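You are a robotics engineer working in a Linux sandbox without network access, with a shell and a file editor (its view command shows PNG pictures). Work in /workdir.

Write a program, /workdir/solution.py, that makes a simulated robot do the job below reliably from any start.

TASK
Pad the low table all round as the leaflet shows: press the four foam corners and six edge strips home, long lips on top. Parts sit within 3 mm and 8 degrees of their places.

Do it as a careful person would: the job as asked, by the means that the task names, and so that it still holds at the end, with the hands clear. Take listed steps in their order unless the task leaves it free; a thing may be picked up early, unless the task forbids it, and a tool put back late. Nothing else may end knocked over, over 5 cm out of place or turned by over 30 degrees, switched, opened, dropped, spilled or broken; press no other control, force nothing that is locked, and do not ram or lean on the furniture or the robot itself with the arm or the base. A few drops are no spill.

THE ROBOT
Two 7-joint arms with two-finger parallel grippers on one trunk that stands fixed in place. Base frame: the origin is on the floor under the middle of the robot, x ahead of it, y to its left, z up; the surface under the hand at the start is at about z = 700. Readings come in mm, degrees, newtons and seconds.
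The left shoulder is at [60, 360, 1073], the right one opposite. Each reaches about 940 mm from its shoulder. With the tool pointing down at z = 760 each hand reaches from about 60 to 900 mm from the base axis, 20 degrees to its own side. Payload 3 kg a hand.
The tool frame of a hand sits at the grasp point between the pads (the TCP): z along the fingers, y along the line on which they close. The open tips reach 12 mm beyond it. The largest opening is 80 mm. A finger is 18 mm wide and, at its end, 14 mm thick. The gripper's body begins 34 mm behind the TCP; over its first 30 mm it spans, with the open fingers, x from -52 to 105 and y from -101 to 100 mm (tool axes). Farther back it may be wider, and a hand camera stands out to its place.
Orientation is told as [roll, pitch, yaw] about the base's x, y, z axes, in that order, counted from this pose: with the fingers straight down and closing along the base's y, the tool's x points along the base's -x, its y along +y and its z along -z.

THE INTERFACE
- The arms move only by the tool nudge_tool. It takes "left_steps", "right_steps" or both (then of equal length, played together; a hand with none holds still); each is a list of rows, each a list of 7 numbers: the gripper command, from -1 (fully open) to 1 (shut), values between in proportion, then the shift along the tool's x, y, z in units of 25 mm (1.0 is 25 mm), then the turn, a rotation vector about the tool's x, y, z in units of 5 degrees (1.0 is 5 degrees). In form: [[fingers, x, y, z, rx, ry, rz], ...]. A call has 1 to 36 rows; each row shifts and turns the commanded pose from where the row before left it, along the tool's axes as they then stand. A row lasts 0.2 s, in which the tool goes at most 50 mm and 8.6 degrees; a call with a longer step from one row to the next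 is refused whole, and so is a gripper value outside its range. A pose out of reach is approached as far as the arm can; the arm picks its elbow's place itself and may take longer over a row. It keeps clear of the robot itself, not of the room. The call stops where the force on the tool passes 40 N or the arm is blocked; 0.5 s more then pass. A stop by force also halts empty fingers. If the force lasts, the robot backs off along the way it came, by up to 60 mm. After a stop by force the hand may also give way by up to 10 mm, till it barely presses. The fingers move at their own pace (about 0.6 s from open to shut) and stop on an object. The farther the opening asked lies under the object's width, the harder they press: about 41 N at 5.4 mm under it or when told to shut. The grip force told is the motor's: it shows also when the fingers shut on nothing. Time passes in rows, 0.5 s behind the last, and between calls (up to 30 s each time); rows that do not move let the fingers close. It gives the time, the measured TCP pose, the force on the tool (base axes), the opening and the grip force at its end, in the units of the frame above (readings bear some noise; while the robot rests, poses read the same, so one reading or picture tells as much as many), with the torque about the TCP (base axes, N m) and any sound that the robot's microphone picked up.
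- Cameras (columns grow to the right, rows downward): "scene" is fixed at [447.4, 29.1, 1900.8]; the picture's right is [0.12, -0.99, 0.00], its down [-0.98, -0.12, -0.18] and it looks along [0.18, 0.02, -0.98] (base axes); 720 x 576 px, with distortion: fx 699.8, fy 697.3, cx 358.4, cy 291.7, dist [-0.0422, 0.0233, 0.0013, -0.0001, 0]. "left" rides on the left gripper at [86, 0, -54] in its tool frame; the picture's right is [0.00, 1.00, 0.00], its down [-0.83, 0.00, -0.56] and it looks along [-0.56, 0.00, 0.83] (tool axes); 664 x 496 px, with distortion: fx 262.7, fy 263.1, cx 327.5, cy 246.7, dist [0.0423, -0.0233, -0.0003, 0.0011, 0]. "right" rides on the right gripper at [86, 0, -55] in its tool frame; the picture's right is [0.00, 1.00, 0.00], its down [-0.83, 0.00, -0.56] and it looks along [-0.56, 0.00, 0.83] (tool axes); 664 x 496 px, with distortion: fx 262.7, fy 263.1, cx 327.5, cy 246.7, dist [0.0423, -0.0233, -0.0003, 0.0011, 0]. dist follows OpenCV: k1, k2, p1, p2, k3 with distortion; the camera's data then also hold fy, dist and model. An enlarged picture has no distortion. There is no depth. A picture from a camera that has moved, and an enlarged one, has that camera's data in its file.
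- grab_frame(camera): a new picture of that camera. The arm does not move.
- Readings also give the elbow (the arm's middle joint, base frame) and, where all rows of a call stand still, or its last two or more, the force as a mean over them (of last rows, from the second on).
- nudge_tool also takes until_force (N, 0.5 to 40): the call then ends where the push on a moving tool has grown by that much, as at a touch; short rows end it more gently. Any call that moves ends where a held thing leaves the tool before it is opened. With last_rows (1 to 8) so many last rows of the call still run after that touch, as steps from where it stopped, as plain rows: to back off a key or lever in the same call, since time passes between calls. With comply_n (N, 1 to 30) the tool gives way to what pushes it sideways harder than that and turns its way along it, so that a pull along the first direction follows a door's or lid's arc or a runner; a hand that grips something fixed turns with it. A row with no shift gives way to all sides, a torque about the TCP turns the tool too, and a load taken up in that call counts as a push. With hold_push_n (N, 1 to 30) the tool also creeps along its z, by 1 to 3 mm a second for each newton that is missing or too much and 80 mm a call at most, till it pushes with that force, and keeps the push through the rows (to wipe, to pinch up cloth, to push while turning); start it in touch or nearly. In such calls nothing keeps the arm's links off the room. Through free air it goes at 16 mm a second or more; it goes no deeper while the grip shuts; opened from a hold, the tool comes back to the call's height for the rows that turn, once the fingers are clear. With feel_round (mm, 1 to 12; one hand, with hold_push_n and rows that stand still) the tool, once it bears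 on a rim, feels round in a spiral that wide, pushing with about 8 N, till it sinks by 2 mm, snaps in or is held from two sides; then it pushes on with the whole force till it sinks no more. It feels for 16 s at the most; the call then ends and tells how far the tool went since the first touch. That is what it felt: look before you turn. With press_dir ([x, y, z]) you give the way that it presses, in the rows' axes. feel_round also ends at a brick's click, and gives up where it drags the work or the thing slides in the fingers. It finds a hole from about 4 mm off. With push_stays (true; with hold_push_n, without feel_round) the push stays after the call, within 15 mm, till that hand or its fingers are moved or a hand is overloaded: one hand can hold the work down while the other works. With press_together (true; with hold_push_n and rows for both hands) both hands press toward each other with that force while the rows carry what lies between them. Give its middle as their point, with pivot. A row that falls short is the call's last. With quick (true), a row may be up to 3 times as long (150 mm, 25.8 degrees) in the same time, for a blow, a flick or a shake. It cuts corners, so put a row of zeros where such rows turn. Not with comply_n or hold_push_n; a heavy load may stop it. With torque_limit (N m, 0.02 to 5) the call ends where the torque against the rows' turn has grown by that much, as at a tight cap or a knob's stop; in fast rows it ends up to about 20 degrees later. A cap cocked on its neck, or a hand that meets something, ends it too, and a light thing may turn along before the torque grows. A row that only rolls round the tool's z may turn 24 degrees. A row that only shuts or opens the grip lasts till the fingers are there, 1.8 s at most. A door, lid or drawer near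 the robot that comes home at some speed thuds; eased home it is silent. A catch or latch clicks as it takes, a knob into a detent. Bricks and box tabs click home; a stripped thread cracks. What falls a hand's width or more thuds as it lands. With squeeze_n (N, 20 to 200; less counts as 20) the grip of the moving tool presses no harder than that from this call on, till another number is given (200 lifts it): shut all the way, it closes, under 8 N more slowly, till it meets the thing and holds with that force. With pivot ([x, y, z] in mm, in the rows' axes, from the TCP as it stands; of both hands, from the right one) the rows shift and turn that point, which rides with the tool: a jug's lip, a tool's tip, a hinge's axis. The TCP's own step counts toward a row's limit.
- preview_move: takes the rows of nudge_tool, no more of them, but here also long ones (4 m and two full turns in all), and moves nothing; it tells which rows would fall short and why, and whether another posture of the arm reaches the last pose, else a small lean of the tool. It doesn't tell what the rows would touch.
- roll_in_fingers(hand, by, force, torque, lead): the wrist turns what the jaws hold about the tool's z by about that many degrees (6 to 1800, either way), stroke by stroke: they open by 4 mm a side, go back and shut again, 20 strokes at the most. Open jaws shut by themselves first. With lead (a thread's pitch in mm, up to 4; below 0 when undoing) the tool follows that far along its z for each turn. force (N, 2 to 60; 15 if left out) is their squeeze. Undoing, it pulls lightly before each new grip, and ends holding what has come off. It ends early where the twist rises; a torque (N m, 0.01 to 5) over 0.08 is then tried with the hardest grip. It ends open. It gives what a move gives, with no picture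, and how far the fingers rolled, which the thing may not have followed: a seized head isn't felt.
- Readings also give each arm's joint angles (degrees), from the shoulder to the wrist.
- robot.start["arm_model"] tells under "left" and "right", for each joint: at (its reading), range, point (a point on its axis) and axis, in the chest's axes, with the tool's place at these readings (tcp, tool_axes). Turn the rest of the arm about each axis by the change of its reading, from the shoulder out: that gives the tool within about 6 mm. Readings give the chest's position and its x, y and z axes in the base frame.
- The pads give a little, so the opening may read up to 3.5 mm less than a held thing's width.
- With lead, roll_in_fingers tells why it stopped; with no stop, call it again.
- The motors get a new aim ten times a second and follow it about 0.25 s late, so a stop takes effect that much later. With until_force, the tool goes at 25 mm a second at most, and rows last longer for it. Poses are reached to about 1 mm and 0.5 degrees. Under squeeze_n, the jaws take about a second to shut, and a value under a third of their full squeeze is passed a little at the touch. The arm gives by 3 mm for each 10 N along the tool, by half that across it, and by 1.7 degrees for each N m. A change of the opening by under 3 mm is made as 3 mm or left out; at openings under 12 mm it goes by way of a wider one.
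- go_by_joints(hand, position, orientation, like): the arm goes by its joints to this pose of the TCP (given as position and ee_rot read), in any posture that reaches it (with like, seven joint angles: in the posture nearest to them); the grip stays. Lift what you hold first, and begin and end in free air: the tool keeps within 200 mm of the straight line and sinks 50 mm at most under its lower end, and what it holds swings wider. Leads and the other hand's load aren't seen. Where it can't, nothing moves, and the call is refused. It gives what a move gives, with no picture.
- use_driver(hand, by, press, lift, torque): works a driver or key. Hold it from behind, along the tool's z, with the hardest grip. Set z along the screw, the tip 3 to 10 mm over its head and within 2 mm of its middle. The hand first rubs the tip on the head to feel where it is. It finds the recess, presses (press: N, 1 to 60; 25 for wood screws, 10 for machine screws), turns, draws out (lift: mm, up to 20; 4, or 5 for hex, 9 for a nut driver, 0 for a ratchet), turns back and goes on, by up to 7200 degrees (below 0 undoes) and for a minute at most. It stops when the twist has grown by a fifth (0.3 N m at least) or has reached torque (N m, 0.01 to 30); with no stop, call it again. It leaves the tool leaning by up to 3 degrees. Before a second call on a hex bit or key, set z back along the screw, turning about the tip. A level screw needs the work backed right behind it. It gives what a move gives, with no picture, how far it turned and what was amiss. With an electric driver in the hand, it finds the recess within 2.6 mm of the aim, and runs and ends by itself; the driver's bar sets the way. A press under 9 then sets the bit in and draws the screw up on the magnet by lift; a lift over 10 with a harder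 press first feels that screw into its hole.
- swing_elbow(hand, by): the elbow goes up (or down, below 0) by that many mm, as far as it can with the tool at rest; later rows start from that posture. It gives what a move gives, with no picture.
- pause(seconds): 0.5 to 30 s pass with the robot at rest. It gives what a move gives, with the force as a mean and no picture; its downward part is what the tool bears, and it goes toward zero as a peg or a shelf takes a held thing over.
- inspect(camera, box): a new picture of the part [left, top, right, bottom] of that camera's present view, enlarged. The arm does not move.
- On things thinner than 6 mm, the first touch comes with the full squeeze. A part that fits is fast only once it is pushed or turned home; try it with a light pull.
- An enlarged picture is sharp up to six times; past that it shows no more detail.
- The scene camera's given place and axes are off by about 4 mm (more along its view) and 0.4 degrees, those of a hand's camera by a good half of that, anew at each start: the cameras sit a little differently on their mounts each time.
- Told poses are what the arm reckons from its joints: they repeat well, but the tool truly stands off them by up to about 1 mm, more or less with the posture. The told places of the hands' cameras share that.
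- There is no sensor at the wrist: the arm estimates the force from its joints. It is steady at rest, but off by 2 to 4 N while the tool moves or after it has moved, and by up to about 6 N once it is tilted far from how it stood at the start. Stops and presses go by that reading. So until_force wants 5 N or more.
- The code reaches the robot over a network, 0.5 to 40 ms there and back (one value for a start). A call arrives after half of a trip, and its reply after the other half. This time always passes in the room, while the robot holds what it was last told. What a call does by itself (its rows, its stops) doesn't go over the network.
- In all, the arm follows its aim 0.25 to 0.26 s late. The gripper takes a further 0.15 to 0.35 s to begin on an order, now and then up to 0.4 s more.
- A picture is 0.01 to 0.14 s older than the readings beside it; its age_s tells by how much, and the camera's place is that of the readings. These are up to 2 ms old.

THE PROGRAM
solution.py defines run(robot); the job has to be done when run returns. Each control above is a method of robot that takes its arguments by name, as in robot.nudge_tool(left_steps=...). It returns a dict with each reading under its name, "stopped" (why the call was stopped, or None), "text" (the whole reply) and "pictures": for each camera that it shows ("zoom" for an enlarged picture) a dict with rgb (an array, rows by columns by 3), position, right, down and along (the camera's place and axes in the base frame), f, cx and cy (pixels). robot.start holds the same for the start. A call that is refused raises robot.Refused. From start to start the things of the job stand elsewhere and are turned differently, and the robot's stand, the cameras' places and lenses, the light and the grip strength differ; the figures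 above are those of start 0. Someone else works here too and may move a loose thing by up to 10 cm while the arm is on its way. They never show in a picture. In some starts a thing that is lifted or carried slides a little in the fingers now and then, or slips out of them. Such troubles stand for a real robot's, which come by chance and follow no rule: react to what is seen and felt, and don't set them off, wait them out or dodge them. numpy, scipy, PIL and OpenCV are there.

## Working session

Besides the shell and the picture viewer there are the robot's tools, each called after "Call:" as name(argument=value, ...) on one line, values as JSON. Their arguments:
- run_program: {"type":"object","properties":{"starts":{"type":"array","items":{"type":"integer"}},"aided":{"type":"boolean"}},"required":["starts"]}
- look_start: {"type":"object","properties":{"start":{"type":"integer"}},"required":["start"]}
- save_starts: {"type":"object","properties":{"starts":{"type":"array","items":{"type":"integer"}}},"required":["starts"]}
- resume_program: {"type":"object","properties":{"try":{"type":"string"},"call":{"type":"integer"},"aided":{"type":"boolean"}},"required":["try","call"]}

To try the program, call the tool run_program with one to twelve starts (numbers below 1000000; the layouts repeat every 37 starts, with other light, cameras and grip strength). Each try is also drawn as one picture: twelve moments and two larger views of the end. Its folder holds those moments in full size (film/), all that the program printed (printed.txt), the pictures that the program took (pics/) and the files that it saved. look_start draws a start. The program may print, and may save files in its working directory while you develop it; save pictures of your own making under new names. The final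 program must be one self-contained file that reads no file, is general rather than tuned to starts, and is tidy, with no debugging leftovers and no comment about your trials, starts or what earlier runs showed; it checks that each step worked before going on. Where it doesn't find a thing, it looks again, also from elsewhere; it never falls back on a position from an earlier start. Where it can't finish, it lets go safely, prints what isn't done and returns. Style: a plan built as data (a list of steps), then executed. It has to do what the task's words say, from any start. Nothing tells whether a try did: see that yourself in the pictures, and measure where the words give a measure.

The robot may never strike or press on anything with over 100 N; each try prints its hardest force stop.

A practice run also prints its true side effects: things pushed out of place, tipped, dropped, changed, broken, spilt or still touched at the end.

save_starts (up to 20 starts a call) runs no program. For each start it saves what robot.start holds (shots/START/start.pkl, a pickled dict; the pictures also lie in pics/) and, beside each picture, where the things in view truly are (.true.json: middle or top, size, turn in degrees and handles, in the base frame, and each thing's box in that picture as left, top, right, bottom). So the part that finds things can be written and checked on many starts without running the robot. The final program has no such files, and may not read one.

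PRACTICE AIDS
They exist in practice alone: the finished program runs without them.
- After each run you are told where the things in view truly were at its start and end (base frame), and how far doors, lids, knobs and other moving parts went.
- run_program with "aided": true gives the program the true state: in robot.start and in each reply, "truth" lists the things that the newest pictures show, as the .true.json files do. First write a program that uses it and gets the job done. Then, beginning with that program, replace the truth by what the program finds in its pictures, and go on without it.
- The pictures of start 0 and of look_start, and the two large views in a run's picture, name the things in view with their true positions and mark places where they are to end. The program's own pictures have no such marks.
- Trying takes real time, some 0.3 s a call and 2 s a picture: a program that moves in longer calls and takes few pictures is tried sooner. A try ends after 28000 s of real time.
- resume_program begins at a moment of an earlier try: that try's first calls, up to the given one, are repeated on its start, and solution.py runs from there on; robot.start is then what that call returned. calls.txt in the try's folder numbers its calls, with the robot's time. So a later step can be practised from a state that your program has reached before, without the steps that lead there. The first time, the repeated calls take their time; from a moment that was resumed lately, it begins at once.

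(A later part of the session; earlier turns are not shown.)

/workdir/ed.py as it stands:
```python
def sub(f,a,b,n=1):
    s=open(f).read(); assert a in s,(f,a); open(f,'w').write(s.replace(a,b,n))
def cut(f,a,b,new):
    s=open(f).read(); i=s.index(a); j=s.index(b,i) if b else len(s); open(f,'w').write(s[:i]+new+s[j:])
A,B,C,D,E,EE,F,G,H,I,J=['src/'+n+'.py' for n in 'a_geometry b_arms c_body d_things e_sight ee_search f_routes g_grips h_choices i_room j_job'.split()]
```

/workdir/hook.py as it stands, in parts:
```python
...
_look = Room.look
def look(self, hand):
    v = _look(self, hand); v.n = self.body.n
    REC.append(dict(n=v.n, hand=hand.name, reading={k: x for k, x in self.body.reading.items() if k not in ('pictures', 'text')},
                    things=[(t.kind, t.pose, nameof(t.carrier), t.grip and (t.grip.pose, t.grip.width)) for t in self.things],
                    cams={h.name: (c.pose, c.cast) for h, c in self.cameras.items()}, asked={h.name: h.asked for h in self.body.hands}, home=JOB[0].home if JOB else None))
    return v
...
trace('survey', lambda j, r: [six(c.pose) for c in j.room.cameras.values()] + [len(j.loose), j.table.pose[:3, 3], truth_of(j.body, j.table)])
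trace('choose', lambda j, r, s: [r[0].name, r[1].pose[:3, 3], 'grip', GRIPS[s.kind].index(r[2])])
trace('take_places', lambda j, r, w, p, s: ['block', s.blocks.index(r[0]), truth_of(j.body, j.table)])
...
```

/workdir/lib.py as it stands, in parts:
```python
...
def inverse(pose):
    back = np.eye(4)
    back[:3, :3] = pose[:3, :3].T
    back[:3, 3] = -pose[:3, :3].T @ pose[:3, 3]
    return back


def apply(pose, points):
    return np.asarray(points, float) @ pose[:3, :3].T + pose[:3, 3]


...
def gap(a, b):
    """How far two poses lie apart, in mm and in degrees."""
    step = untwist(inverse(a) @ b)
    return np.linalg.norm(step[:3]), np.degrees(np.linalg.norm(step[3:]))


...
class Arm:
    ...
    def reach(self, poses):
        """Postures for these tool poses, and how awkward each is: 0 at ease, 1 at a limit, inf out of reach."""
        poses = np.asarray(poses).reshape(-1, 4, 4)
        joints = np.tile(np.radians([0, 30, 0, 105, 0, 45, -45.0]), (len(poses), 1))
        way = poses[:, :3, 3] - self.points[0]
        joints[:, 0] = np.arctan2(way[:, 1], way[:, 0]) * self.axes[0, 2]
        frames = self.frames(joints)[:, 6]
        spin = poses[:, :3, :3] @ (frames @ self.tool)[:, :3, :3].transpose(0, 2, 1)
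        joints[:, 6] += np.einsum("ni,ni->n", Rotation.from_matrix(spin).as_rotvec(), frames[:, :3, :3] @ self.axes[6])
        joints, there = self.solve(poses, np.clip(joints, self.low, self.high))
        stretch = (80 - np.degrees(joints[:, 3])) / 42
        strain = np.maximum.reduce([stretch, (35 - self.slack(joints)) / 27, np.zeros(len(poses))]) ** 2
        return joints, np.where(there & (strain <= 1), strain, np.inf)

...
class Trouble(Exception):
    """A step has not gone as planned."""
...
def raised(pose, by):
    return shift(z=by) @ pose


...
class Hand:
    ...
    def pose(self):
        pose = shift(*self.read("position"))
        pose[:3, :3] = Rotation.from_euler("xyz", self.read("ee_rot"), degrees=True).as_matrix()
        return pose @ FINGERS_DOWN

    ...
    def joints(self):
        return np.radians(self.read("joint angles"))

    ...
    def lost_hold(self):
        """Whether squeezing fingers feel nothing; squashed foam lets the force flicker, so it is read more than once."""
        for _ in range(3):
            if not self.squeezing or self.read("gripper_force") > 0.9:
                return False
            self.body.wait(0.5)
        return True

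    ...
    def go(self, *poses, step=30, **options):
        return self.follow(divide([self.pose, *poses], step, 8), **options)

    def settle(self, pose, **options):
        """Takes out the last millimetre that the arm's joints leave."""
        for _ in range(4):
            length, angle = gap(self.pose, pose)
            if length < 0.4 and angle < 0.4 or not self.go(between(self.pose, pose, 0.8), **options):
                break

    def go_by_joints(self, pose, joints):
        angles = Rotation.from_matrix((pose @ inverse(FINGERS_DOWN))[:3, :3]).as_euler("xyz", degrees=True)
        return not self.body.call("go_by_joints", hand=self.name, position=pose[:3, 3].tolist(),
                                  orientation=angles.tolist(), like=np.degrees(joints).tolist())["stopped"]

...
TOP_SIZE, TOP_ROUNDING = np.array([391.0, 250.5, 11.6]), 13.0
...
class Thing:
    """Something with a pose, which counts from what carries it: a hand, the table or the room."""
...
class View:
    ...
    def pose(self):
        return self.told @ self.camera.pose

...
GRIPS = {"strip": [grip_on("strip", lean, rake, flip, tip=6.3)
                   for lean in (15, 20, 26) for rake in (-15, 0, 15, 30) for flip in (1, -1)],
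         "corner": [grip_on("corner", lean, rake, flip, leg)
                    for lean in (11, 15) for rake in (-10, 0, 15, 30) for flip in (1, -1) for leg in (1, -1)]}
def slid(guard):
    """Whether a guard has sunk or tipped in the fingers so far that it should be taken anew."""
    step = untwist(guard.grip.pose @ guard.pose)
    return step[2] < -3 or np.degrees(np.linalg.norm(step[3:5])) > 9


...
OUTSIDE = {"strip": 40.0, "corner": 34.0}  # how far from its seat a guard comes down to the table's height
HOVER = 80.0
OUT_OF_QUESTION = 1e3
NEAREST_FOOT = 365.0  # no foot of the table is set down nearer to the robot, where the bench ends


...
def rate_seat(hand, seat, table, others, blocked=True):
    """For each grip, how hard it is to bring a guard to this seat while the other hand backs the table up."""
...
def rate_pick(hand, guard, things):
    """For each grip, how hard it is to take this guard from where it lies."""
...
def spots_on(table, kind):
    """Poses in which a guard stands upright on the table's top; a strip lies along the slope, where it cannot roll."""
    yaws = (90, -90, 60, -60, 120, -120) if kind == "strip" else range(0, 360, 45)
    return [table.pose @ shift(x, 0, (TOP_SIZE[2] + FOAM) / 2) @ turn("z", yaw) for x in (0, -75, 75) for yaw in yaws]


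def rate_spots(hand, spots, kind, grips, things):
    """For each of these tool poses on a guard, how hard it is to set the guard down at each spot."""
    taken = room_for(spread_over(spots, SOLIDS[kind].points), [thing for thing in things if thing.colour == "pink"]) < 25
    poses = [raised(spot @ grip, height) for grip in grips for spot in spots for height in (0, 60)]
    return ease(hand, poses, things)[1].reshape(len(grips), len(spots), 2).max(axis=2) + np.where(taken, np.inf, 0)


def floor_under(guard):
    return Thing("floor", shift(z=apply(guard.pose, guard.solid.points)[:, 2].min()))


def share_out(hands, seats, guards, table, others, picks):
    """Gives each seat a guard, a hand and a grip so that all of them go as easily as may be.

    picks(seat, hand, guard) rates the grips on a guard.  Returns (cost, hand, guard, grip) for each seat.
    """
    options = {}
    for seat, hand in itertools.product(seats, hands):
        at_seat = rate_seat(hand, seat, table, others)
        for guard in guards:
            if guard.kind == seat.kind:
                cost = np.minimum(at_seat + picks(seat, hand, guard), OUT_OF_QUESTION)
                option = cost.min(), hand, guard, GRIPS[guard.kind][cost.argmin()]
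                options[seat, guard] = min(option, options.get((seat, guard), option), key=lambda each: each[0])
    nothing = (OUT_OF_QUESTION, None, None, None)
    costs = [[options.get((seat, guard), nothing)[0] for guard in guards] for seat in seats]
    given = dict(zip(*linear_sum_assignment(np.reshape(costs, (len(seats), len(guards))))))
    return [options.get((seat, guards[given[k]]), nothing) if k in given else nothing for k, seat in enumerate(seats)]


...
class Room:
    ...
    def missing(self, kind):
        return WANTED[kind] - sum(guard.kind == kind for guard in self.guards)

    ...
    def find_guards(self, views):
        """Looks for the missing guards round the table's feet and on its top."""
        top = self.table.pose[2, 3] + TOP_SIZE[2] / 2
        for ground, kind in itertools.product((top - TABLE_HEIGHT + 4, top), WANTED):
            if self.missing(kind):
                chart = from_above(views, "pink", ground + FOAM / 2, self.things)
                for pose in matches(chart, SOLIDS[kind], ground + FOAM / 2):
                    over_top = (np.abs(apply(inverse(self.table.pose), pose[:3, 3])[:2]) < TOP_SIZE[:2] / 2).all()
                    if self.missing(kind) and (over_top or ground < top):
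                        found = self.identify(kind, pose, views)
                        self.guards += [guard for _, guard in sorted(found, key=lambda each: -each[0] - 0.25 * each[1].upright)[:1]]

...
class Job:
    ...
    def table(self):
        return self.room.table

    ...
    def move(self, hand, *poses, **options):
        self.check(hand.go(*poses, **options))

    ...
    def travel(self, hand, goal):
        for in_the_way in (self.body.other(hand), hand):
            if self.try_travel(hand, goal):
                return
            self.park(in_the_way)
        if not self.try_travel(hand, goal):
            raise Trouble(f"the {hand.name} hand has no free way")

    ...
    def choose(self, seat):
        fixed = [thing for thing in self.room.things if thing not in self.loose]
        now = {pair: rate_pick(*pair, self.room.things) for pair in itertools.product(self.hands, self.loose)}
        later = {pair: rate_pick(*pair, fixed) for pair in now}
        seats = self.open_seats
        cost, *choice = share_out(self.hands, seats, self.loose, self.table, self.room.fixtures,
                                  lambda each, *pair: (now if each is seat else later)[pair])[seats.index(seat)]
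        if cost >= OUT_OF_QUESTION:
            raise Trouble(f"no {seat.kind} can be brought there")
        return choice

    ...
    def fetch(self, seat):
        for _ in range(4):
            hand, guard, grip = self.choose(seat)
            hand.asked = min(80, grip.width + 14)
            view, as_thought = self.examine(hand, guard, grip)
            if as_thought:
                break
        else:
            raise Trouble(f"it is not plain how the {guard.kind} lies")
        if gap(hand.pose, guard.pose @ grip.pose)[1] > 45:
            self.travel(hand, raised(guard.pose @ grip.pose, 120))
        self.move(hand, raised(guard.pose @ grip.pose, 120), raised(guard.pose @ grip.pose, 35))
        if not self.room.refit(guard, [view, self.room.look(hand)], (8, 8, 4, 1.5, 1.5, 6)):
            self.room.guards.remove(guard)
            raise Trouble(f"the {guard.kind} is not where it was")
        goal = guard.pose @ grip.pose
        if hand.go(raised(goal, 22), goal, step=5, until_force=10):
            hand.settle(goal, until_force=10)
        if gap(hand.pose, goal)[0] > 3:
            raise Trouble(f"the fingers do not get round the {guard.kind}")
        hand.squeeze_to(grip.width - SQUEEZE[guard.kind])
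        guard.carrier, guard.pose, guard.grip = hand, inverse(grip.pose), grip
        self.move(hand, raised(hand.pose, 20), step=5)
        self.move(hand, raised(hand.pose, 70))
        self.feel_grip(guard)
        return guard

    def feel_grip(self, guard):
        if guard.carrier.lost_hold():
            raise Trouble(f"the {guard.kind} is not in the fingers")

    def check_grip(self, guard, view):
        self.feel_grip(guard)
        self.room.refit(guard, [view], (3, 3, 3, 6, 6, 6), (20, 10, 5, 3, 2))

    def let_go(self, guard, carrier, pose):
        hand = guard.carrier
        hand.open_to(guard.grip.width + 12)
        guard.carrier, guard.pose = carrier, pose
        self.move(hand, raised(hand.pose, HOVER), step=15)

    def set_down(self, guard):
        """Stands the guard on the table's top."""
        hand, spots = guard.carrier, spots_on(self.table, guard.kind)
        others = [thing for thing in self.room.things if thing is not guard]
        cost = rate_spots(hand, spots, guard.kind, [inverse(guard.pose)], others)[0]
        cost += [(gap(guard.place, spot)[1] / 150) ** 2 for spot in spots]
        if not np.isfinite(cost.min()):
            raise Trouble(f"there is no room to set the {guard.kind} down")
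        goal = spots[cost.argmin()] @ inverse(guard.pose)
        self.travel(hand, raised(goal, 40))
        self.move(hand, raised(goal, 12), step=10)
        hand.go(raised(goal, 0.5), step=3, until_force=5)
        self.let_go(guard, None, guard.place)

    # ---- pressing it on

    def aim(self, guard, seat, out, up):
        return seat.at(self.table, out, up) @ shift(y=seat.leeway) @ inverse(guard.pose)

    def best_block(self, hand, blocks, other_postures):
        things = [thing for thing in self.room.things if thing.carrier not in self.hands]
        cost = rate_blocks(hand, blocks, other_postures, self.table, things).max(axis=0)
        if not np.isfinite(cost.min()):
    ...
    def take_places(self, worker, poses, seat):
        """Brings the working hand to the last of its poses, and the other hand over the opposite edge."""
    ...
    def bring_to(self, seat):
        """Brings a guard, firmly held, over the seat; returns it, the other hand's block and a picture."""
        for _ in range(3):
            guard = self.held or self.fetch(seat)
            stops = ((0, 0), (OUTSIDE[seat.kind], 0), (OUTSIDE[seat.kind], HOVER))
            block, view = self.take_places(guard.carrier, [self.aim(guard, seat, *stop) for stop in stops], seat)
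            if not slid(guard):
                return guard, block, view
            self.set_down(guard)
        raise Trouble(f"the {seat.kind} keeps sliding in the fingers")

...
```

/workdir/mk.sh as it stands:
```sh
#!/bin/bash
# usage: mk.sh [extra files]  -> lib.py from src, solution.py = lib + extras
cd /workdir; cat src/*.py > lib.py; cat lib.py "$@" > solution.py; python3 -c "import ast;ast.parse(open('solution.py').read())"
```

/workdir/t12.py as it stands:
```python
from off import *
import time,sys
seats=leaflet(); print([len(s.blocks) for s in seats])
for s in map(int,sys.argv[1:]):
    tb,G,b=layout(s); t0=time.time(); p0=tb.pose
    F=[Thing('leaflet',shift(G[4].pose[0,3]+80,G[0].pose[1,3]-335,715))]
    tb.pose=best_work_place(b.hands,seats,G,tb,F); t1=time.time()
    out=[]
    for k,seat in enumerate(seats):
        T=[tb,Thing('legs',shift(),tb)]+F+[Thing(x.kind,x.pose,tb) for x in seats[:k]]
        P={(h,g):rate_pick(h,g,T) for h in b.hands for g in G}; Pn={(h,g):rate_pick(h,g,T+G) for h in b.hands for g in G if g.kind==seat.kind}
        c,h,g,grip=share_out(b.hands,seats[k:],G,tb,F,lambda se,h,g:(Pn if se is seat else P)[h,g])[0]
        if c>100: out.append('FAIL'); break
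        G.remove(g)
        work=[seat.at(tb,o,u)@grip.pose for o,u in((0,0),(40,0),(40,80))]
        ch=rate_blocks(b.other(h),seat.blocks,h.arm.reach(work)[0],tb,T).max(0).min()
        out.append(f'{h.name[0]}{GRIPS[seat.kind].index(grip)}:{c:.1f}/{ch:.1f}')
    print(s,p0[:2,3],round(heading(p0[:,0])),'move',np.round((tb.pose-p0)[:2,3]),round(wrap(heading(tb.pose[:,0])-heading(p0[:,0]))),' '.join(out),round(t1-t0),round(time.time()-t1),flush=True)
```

```bash
cd /workdir; cat > e5.py <<'E'
from ed import *
sub(B,"stretch = (80 - np.degrees(joints[:, 3])) / 42","stretch = (80 - np.degrees(joints[:, 3])) / 45")
sub(H,"OUT_OF_QUESTION = 1e3\n","OUT_OF_QUESTION = 1e3\nRELAY = 4.0  # what it costs to stand a guard on the table's top on the way and take it anew\n")
cut(H,"    picks(seat, hand, guard) rates","    costs = [[options",'''    picks(seat, hand, guard) rates the grips on a guard.  Returns for each seat the cost, the hand, the guard,
    the grip and whether the guard has to be set down on the way.
    """
    options = {}
    nothing = (OUT_OF_QUESTION, None, None, None, False)
    for seat in seats:
        direct = {hand: rate_seat(hand, seat, table, others) for hand in hands}
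        relayed = RELAY + min(cost.min() for cost in direct.values())
        for hand, guard in itertools.product(hands, guards):
            if guard.kind == seat.kind:
                cost = np.minimum(direct[hand], relayed) + picks(seat, hand, guard)
                best = cost.argmin()
                if cost[best] < options.get((seat, guard), nothing)[0]:
                    options[seat, guard] = cost[best], hand, guard, GRIPS[guard.kind][best], direct[hand][best] > relayed
''')
sub(H,"def floor_under(guard):",'''def rate_onward(hands, spots, seat, table, others, things):
    """For each spot, how hard it is to take a guard from there to the seat."""
    at_seat = {hand: rate_seat(hand, seat, table, others) for hand in hands}
    at_seat = {hand: cost for hand, cost in at_seat.items() if np.isfinite(cost).any()}
    return np.array([min([(cost + rate_pick(hand, Thing(seat.kind, spot), things)).min() for hand, cost in at_seat.items()]
                         + [OUT_OF_QUESTION]) for spot in spots])


def floor_under(guard):''')
sub(J,"""        now = {pair: rate_pick(*pair, self.room.things) for pair in itertools.product(self.hands, self.loose)}
""","""        waiting = [guard for guard in self.loose if self.room.on_top(guard.pose)]
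        now = {(hand, guard): rate_pick(hand, guard, self.room.things) + RELAY * (guard not in waiting)
               for hand, guard in itertools.product(self.hands, self.loose)}
""")
sub(I,"    def look(self, hand):",'''    def on_top(self, pose):
        x, y, z = apply(inverse(self.table.pose), pose[:3, 3])
        return abs(x) < TOP_SIZE[0] / 2 and abs(y) < TOP_SIZE[1] / 2 and z > 0

    def look(self, hand):''')
sub(I,"""                    over_top = (np.abs(apply(inverse(self.table.pose), pose[:3, 3])[:2]) < TOP_SIZE[:2] / 2).all()
                    if self.missing(kind) and (over_top or ground < top):
""","""                    if self.missing(kind) and (ground < top or self.on_top(pose)):
""")
sub(J,"            hand, guard, grip = self.choose(seat)","            hand, guard, grip, relayed = self.choose(seat)")
sub(J,"""        self.feel_grip(guard)
        return guard
""","""        self.feel_grip(guard)
        return guard, relayed
""")
cut(J,"    def set_down(self, guard):","    # ---- pressing it on",'''    def set_down(self, guard):
        """Stands the guard on the table's top, so that it can be taken from there to the next seat."""
        hand, spots = guard.carrier, np.array(spots_on(self.table, guard.kind))
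        others = [thing for thing in self.room.things if thing is not guard]
        cost = rate_spots(hand, spots, guard.kind, [inverse(guard.pose)], others)[0]
        spots, cost = spots[np.isfinite(cost)], cost[np.isfinite(cost)]
        if not len(spots):
            raise Trouble(f"there is no room to set the {guard.kind} down")
        seat = next(seat for seat in self.open_seats if seat.kind == guard.kind)
        cost += rate_onward(self.hands, spots, seat, self.table, self.room.fixtures, others)
        cost += [(gap(guard.place, spot)[1] / 150) ** 2 for spot in spots]
        spot = spots[cost.argmin()]
        self.travel(hand, raised(spot @ inverse(guard.pose), 45))
        self.check_grip(guard, self.room.look(hand))
        goal = spot @ inverse(guard.pose)
        self.move(hand, raised(goal, 12), step=10)
        hand.go(raised(goal, 0.5), step=3, until_force=5)
        self.let_go(guard, None, guard.place)

''')
cut(J,"        for _ in range(3):\n            guard = self.held or","        raise Trouble(f\"the {seat.kind} keeps",'''        for _ in range(4):
            guard, relayed = self.fetch(seat)
            if not relayed:
                stops = ((0, 0), (OUTSIDE[seat.kind], 0), (OUTSIDE[seat.kind], HOVER))
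                block, view = self.take_places(guard.carrier, [self.aim(guard, seat, *stop) for stop in stops], seat)
                if not slid(guard):
                    return guard, block, view
            self.set_down(guard)
''')
sub('hook.py',"'grip', GRIPS[s.kind].index(r[2])]","'grip', GRIPS[s.kind].index(r[2]), 'RELAY' * int(r[3])]")
sub('t12.py',"c,h,g,grip=","c,h,g,grip,rel=")
sub('t12.py',"        work=[","        if rel: out.append(f'RELAY:{c:.1f}'); continue\n        work=[")
E
python3 e5.py; ./mk.sh hook.py; (python3 t12.py 10 17 3 20 8 12 15 16 18 19 21 23 24 25 > o1.txt 2>&1 &  python3 t12.py 30 32 27 31 29 2 9 11 26 33 34 36 > o2.txt 2>&1; wait); cat o1.txt o2.txt
```

```text
[12, 12, 34, 34, 12, 12, 18, 34, 34, 34]
10 [650. 153.] -8 move [-125.    0.] 12 r19:1.0/1.4 r19:0.9/0.0 r10:0.2/0.0 r10:0.5/0.4 l27:0.5/0.1 l29:3.9/0.4 l10:1.5/1.5 r21:2.5/0.0 l10:0.1/0.0 l18:1.9/0.0 14 11
17 [637.  66.] -171 move [-95.   0.] 23 r27:0.8/0.6 l4:0.9/0.1 l2:2.1/0.0 l11:1.0/0.0 r23:0.7/0.0 l0:1.8/1.6 r10:1.0/0.1 l10:0.2/0.1 r11:1.0/0.3 r19:1.5/0.0 32 10
3 [652.  85.] -175 move [-95. -67.] 23 l4:1.5/0.5 l4:1.0/0.2 l9:0.6/0.0 l11:0.1/0.0 r23:0.9/0.0 r19:1.1/0.3 r12:1.6/0.1 l10:1.4/0.2 r11:0.4/0.1 r11:0.7/0.0 25 10
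20 [688.  24.] 98 move [-125.    0.] 23 l4:0.9/0.0 r19:0.6/0.4 l2:1.2/0.1 l10:1.2/0.0 l19:1.4/0.3 r23:0.2/0.0 l12:1.2/0.1 r13:1.0/0.2 r10:0.4/0.1 r10:1.2/0.2 15 9
8 [607. -32.] 94 move [-125.    0.] 0 l27:1.0/0.8 r23:0.5/0.6 r3:1.5/0.4 r11:0.7/1.8 l19:1.3/0.0 RELAY:6.1 l12:0.9/0.1 r13:0.9/0.1 l11:0.6/0.1 l11:0.7/1.1 25 9
12 [605. 126.] -9 move [-65. -28.] 23 r19:0.9/0.9 r27:1.2/0.0 r10:0.5/0.0 r10:1.0/0.3 l27:0.8/0.3 RELAY:5.0 l2:1.4/0.1 r10:0.2/0.0 l10:0.1/0.0 l10:0.8/0.0 18 9
15 [637. -66.] -180 move [-95.  44.] -23 l3:1.2/0.0 l0:1.5/0.3 l10:0.4/0.1 l10:0.3/0.0 r19:0.9/0.4 r23:0.5/0.5 l11:1.1/0.1 r11:1.0/0.3 r8:0.7/0.0 r11:0.2/0.0 19 10
16 [560.  87.] -16 move [0. 0.] -23 r23:0.3/0.2 l29:3.6/0.9 r10:0.2/0.1 r10:0.3/0.1 l0:2.2/1.6 l4:1.2/0.0 r11:1.3/0.6 l14:2.4/0.0 l10:0.1/0.0 l10:0.1/0.0 14 9
18 [594.  46.] 14 move [-35.   0.] 12 r19:1.4/0.3 r23:0.8/0.0 r13:1.0/0.0 r11:0.8/0.1 l4:1.0/0.2 l19:1.9/1.7 l10:1.0/0.1 r10:0.9/0.0 l10:0.1/0.0 l11:0.8/0.0 11 10
19 [556.  26.] 160 move [0. 0.] -12 l8:1.2/0.0 l0:1.7/0.3 l12:0.9/0.0 l10:0.1/0.0 r27:1.0/0.5 r23:0.3/0.3 l15:2.5/0.1 r3:1.8/0.5 r8:0.6/0.0 r10:0.1/0.0 6 10
21 [606.   1.] 179 move [-65.   0.] -23 l3:1.4/0.0 l0:1.4/0.2 l10:0.4/0.1 l10:0.3/0.0 r19:0.7/0.5 r23:0.5/0.6 l13:1.8/0.1 r11:1.2/0.4 r8:0.6/0.0 r10:0.2/0.0 10 10
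23 [660.  30.] -90 move [-125.    0.] 0 r6:2.5/0.0 l3:1.8/0.0 l9:0.6/0.1 r2:2.2/2.2 r23:0.5/0.7 l20:0.4/0.5 r13:0.9/0.1 l10:0.4/0.0 r11:1.3/0.7 l12:2.2/2.0 26 10
24 [652.  20.] -168 move [-95. -42.] -23 l19:0.6/0.0 l4:1.3/0.4 l10:0.4/0.1 l10:0.3/0.0 r19:1.1/0.3 r23:0.4/0.5 l11:0.6/0.1 r14:2.6/0.1 r11:0.4/0.0 r11:0.2/0.0 18 9
25 [661.  76.] 150 move [-95.  -0.] -23 l4:0.9/0.0 r19:1.4/0.6 l2:1.2/0.1 l10:0.3/0.0 l0:2.2/0.6 r6:1.9/0.0 l12:1.4/0.1 r13:1.3/0.4 r8:0.5/0.1 r10:0.3/0.1 10 9
[12, 12, 34, 34, 12, 12, 18, 34, 34, 34]
30 [669. 262.] -179 move [-125. -124.] 12 RELAY:5.4 l27:0.6/0.0 l10:0.7/0.0 l10:0.1/0.0 r27:0.9/0.0 r19:1.6/2.0 r10:0.1/0.1 l2:1.6/0.1 r10:0.8/0.4 r10:0.5/0.0 39 12
32 [692. 174.] -11 move [-155.  -36.] 23 r19:1.1/1.2 r27:1.0/0.0 r10:0.3/0.0 r10:0.7/0.4 l27:0.6/0.1 l13:4.7/0.9 l10:1.0/0.3 r10:0.3/0.0 l10:0.1/0.0 l10:0.8/0.0 25 10
27 [626. 193.] -5 move [-65. -95.] 23 r19:1.4/0.7 r27:0.9/0.0 r10:0.6/0.0 r13:1.0/0.2 l27:0.9/0.2 l0:3.1/1.9 l2:1.7/0.1 r10:0.4/0.0 l10:0.1/0.0 l10:0.7/0.0 21 11
31 [655. 149.] -168 move [-95. -51.] 23 r27:0.9/0.9 l4:0.9/0.0 l3:2.0/0.0 l11:0.3/0.0 r23:0.4/0.0 l0:2.0/1.9 r12:1.1/0.1 l2:1.2/0.0 r13:1.0/0.3 r11:0.9/0.0 37 10
29 [608. 128.] -92 move [-65. -30.] 12 r27:0.8/0.0 l3:2.2/0.0 r2:1.2/0.1 r2:1.6/0.9 r6:2.6/1.0 l4:0.9/0.1 r15:1.7/0.1 l10:0.3/0.0 l2:2.3/0.1 l10:0.5/1.0 67 10
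2 [678.  41.] 91 move [-155.    0.] -12 l4:1.0/0.4 r23:0.4/0.4 l5:2.8/2.1 r11:0.9/0.2 l3:1.2/0.0 RELAY:5.4 l10:0.2/0.1 r13:0.9/0.0 r8:1.0/1.1 l13:1.1/0.2 21 11
9 [617.  47.] -173 move [-65. -29.] 23 l4:1.5/0.5 l4:1.0/0.2 l9:0.7/0.0 l11:0.3/0.0 r23:0.8/0.0 r19:1.1/0.3 r12:1.7/0.1 l2:1.3/0.3 r11:0.5/0.1 r11:0.4/0.0 19 11
11 [557.  68.] -173 move [0. 0.] 12 l0:2.2/0.6 l4:0.9/0.2 l1:1.8/0.0 l3:1.2/0.0 r27:1.0/0.0 r19:1.1/0.8 r10:0.6/0.1 l2:1.9/0.0 r11:0.5/0.2 r11:0.4/0.0 11 9
26 [532. 159.] -179 move [   0. -101.] 12 l10:3.5/0.2 l27:0.9/0.3 l9:0.7/0.0 l10:0.1/0.0 r4:1.6/0.0 r19:0.8/1.0 r10:0.5/0.1 l2:1.5/0.1 r11:0.9/0.3 r10:0.7/0.0 9 12
33 [629. -70.] 174 move [-95.  48.] -12 l19:0.9/0.0 l4:1.4/0.4 l10:0.5/0.1 l10:0.4/0.0 r19:1.0/0.3 r23:0.5/0.6 l11:1.0/0.1 r3:1.7/0.2 r8:0.6/0.0 r13:0.9/0.0 22 10
34 [668.  37.] -3 move [-125.    0.] 23 r19:0.6/0.4 r27:1.3/0.0 r13:0.9/0.0 r11:0.8/0.1 l4:1.1/0.5 l19:1.5/0.5 l2:1.5/0.1 r10:0.8/0.0 l10:0.1/0.0 l11:0.8/0.0 9 11
36 [710.  80.] -90 move [-155.   -0.] -12 r19:0.8/0.0 l4:1.5/0.0 l3:1.5/0.1 r13:2.2/2.8 r22:1.3/0.3 l23:0.3/0.3 r13:0.9/0.1 l12:0.9/0.0 r11:1.0/0.1 l2:2.5/3.4 18 9
```

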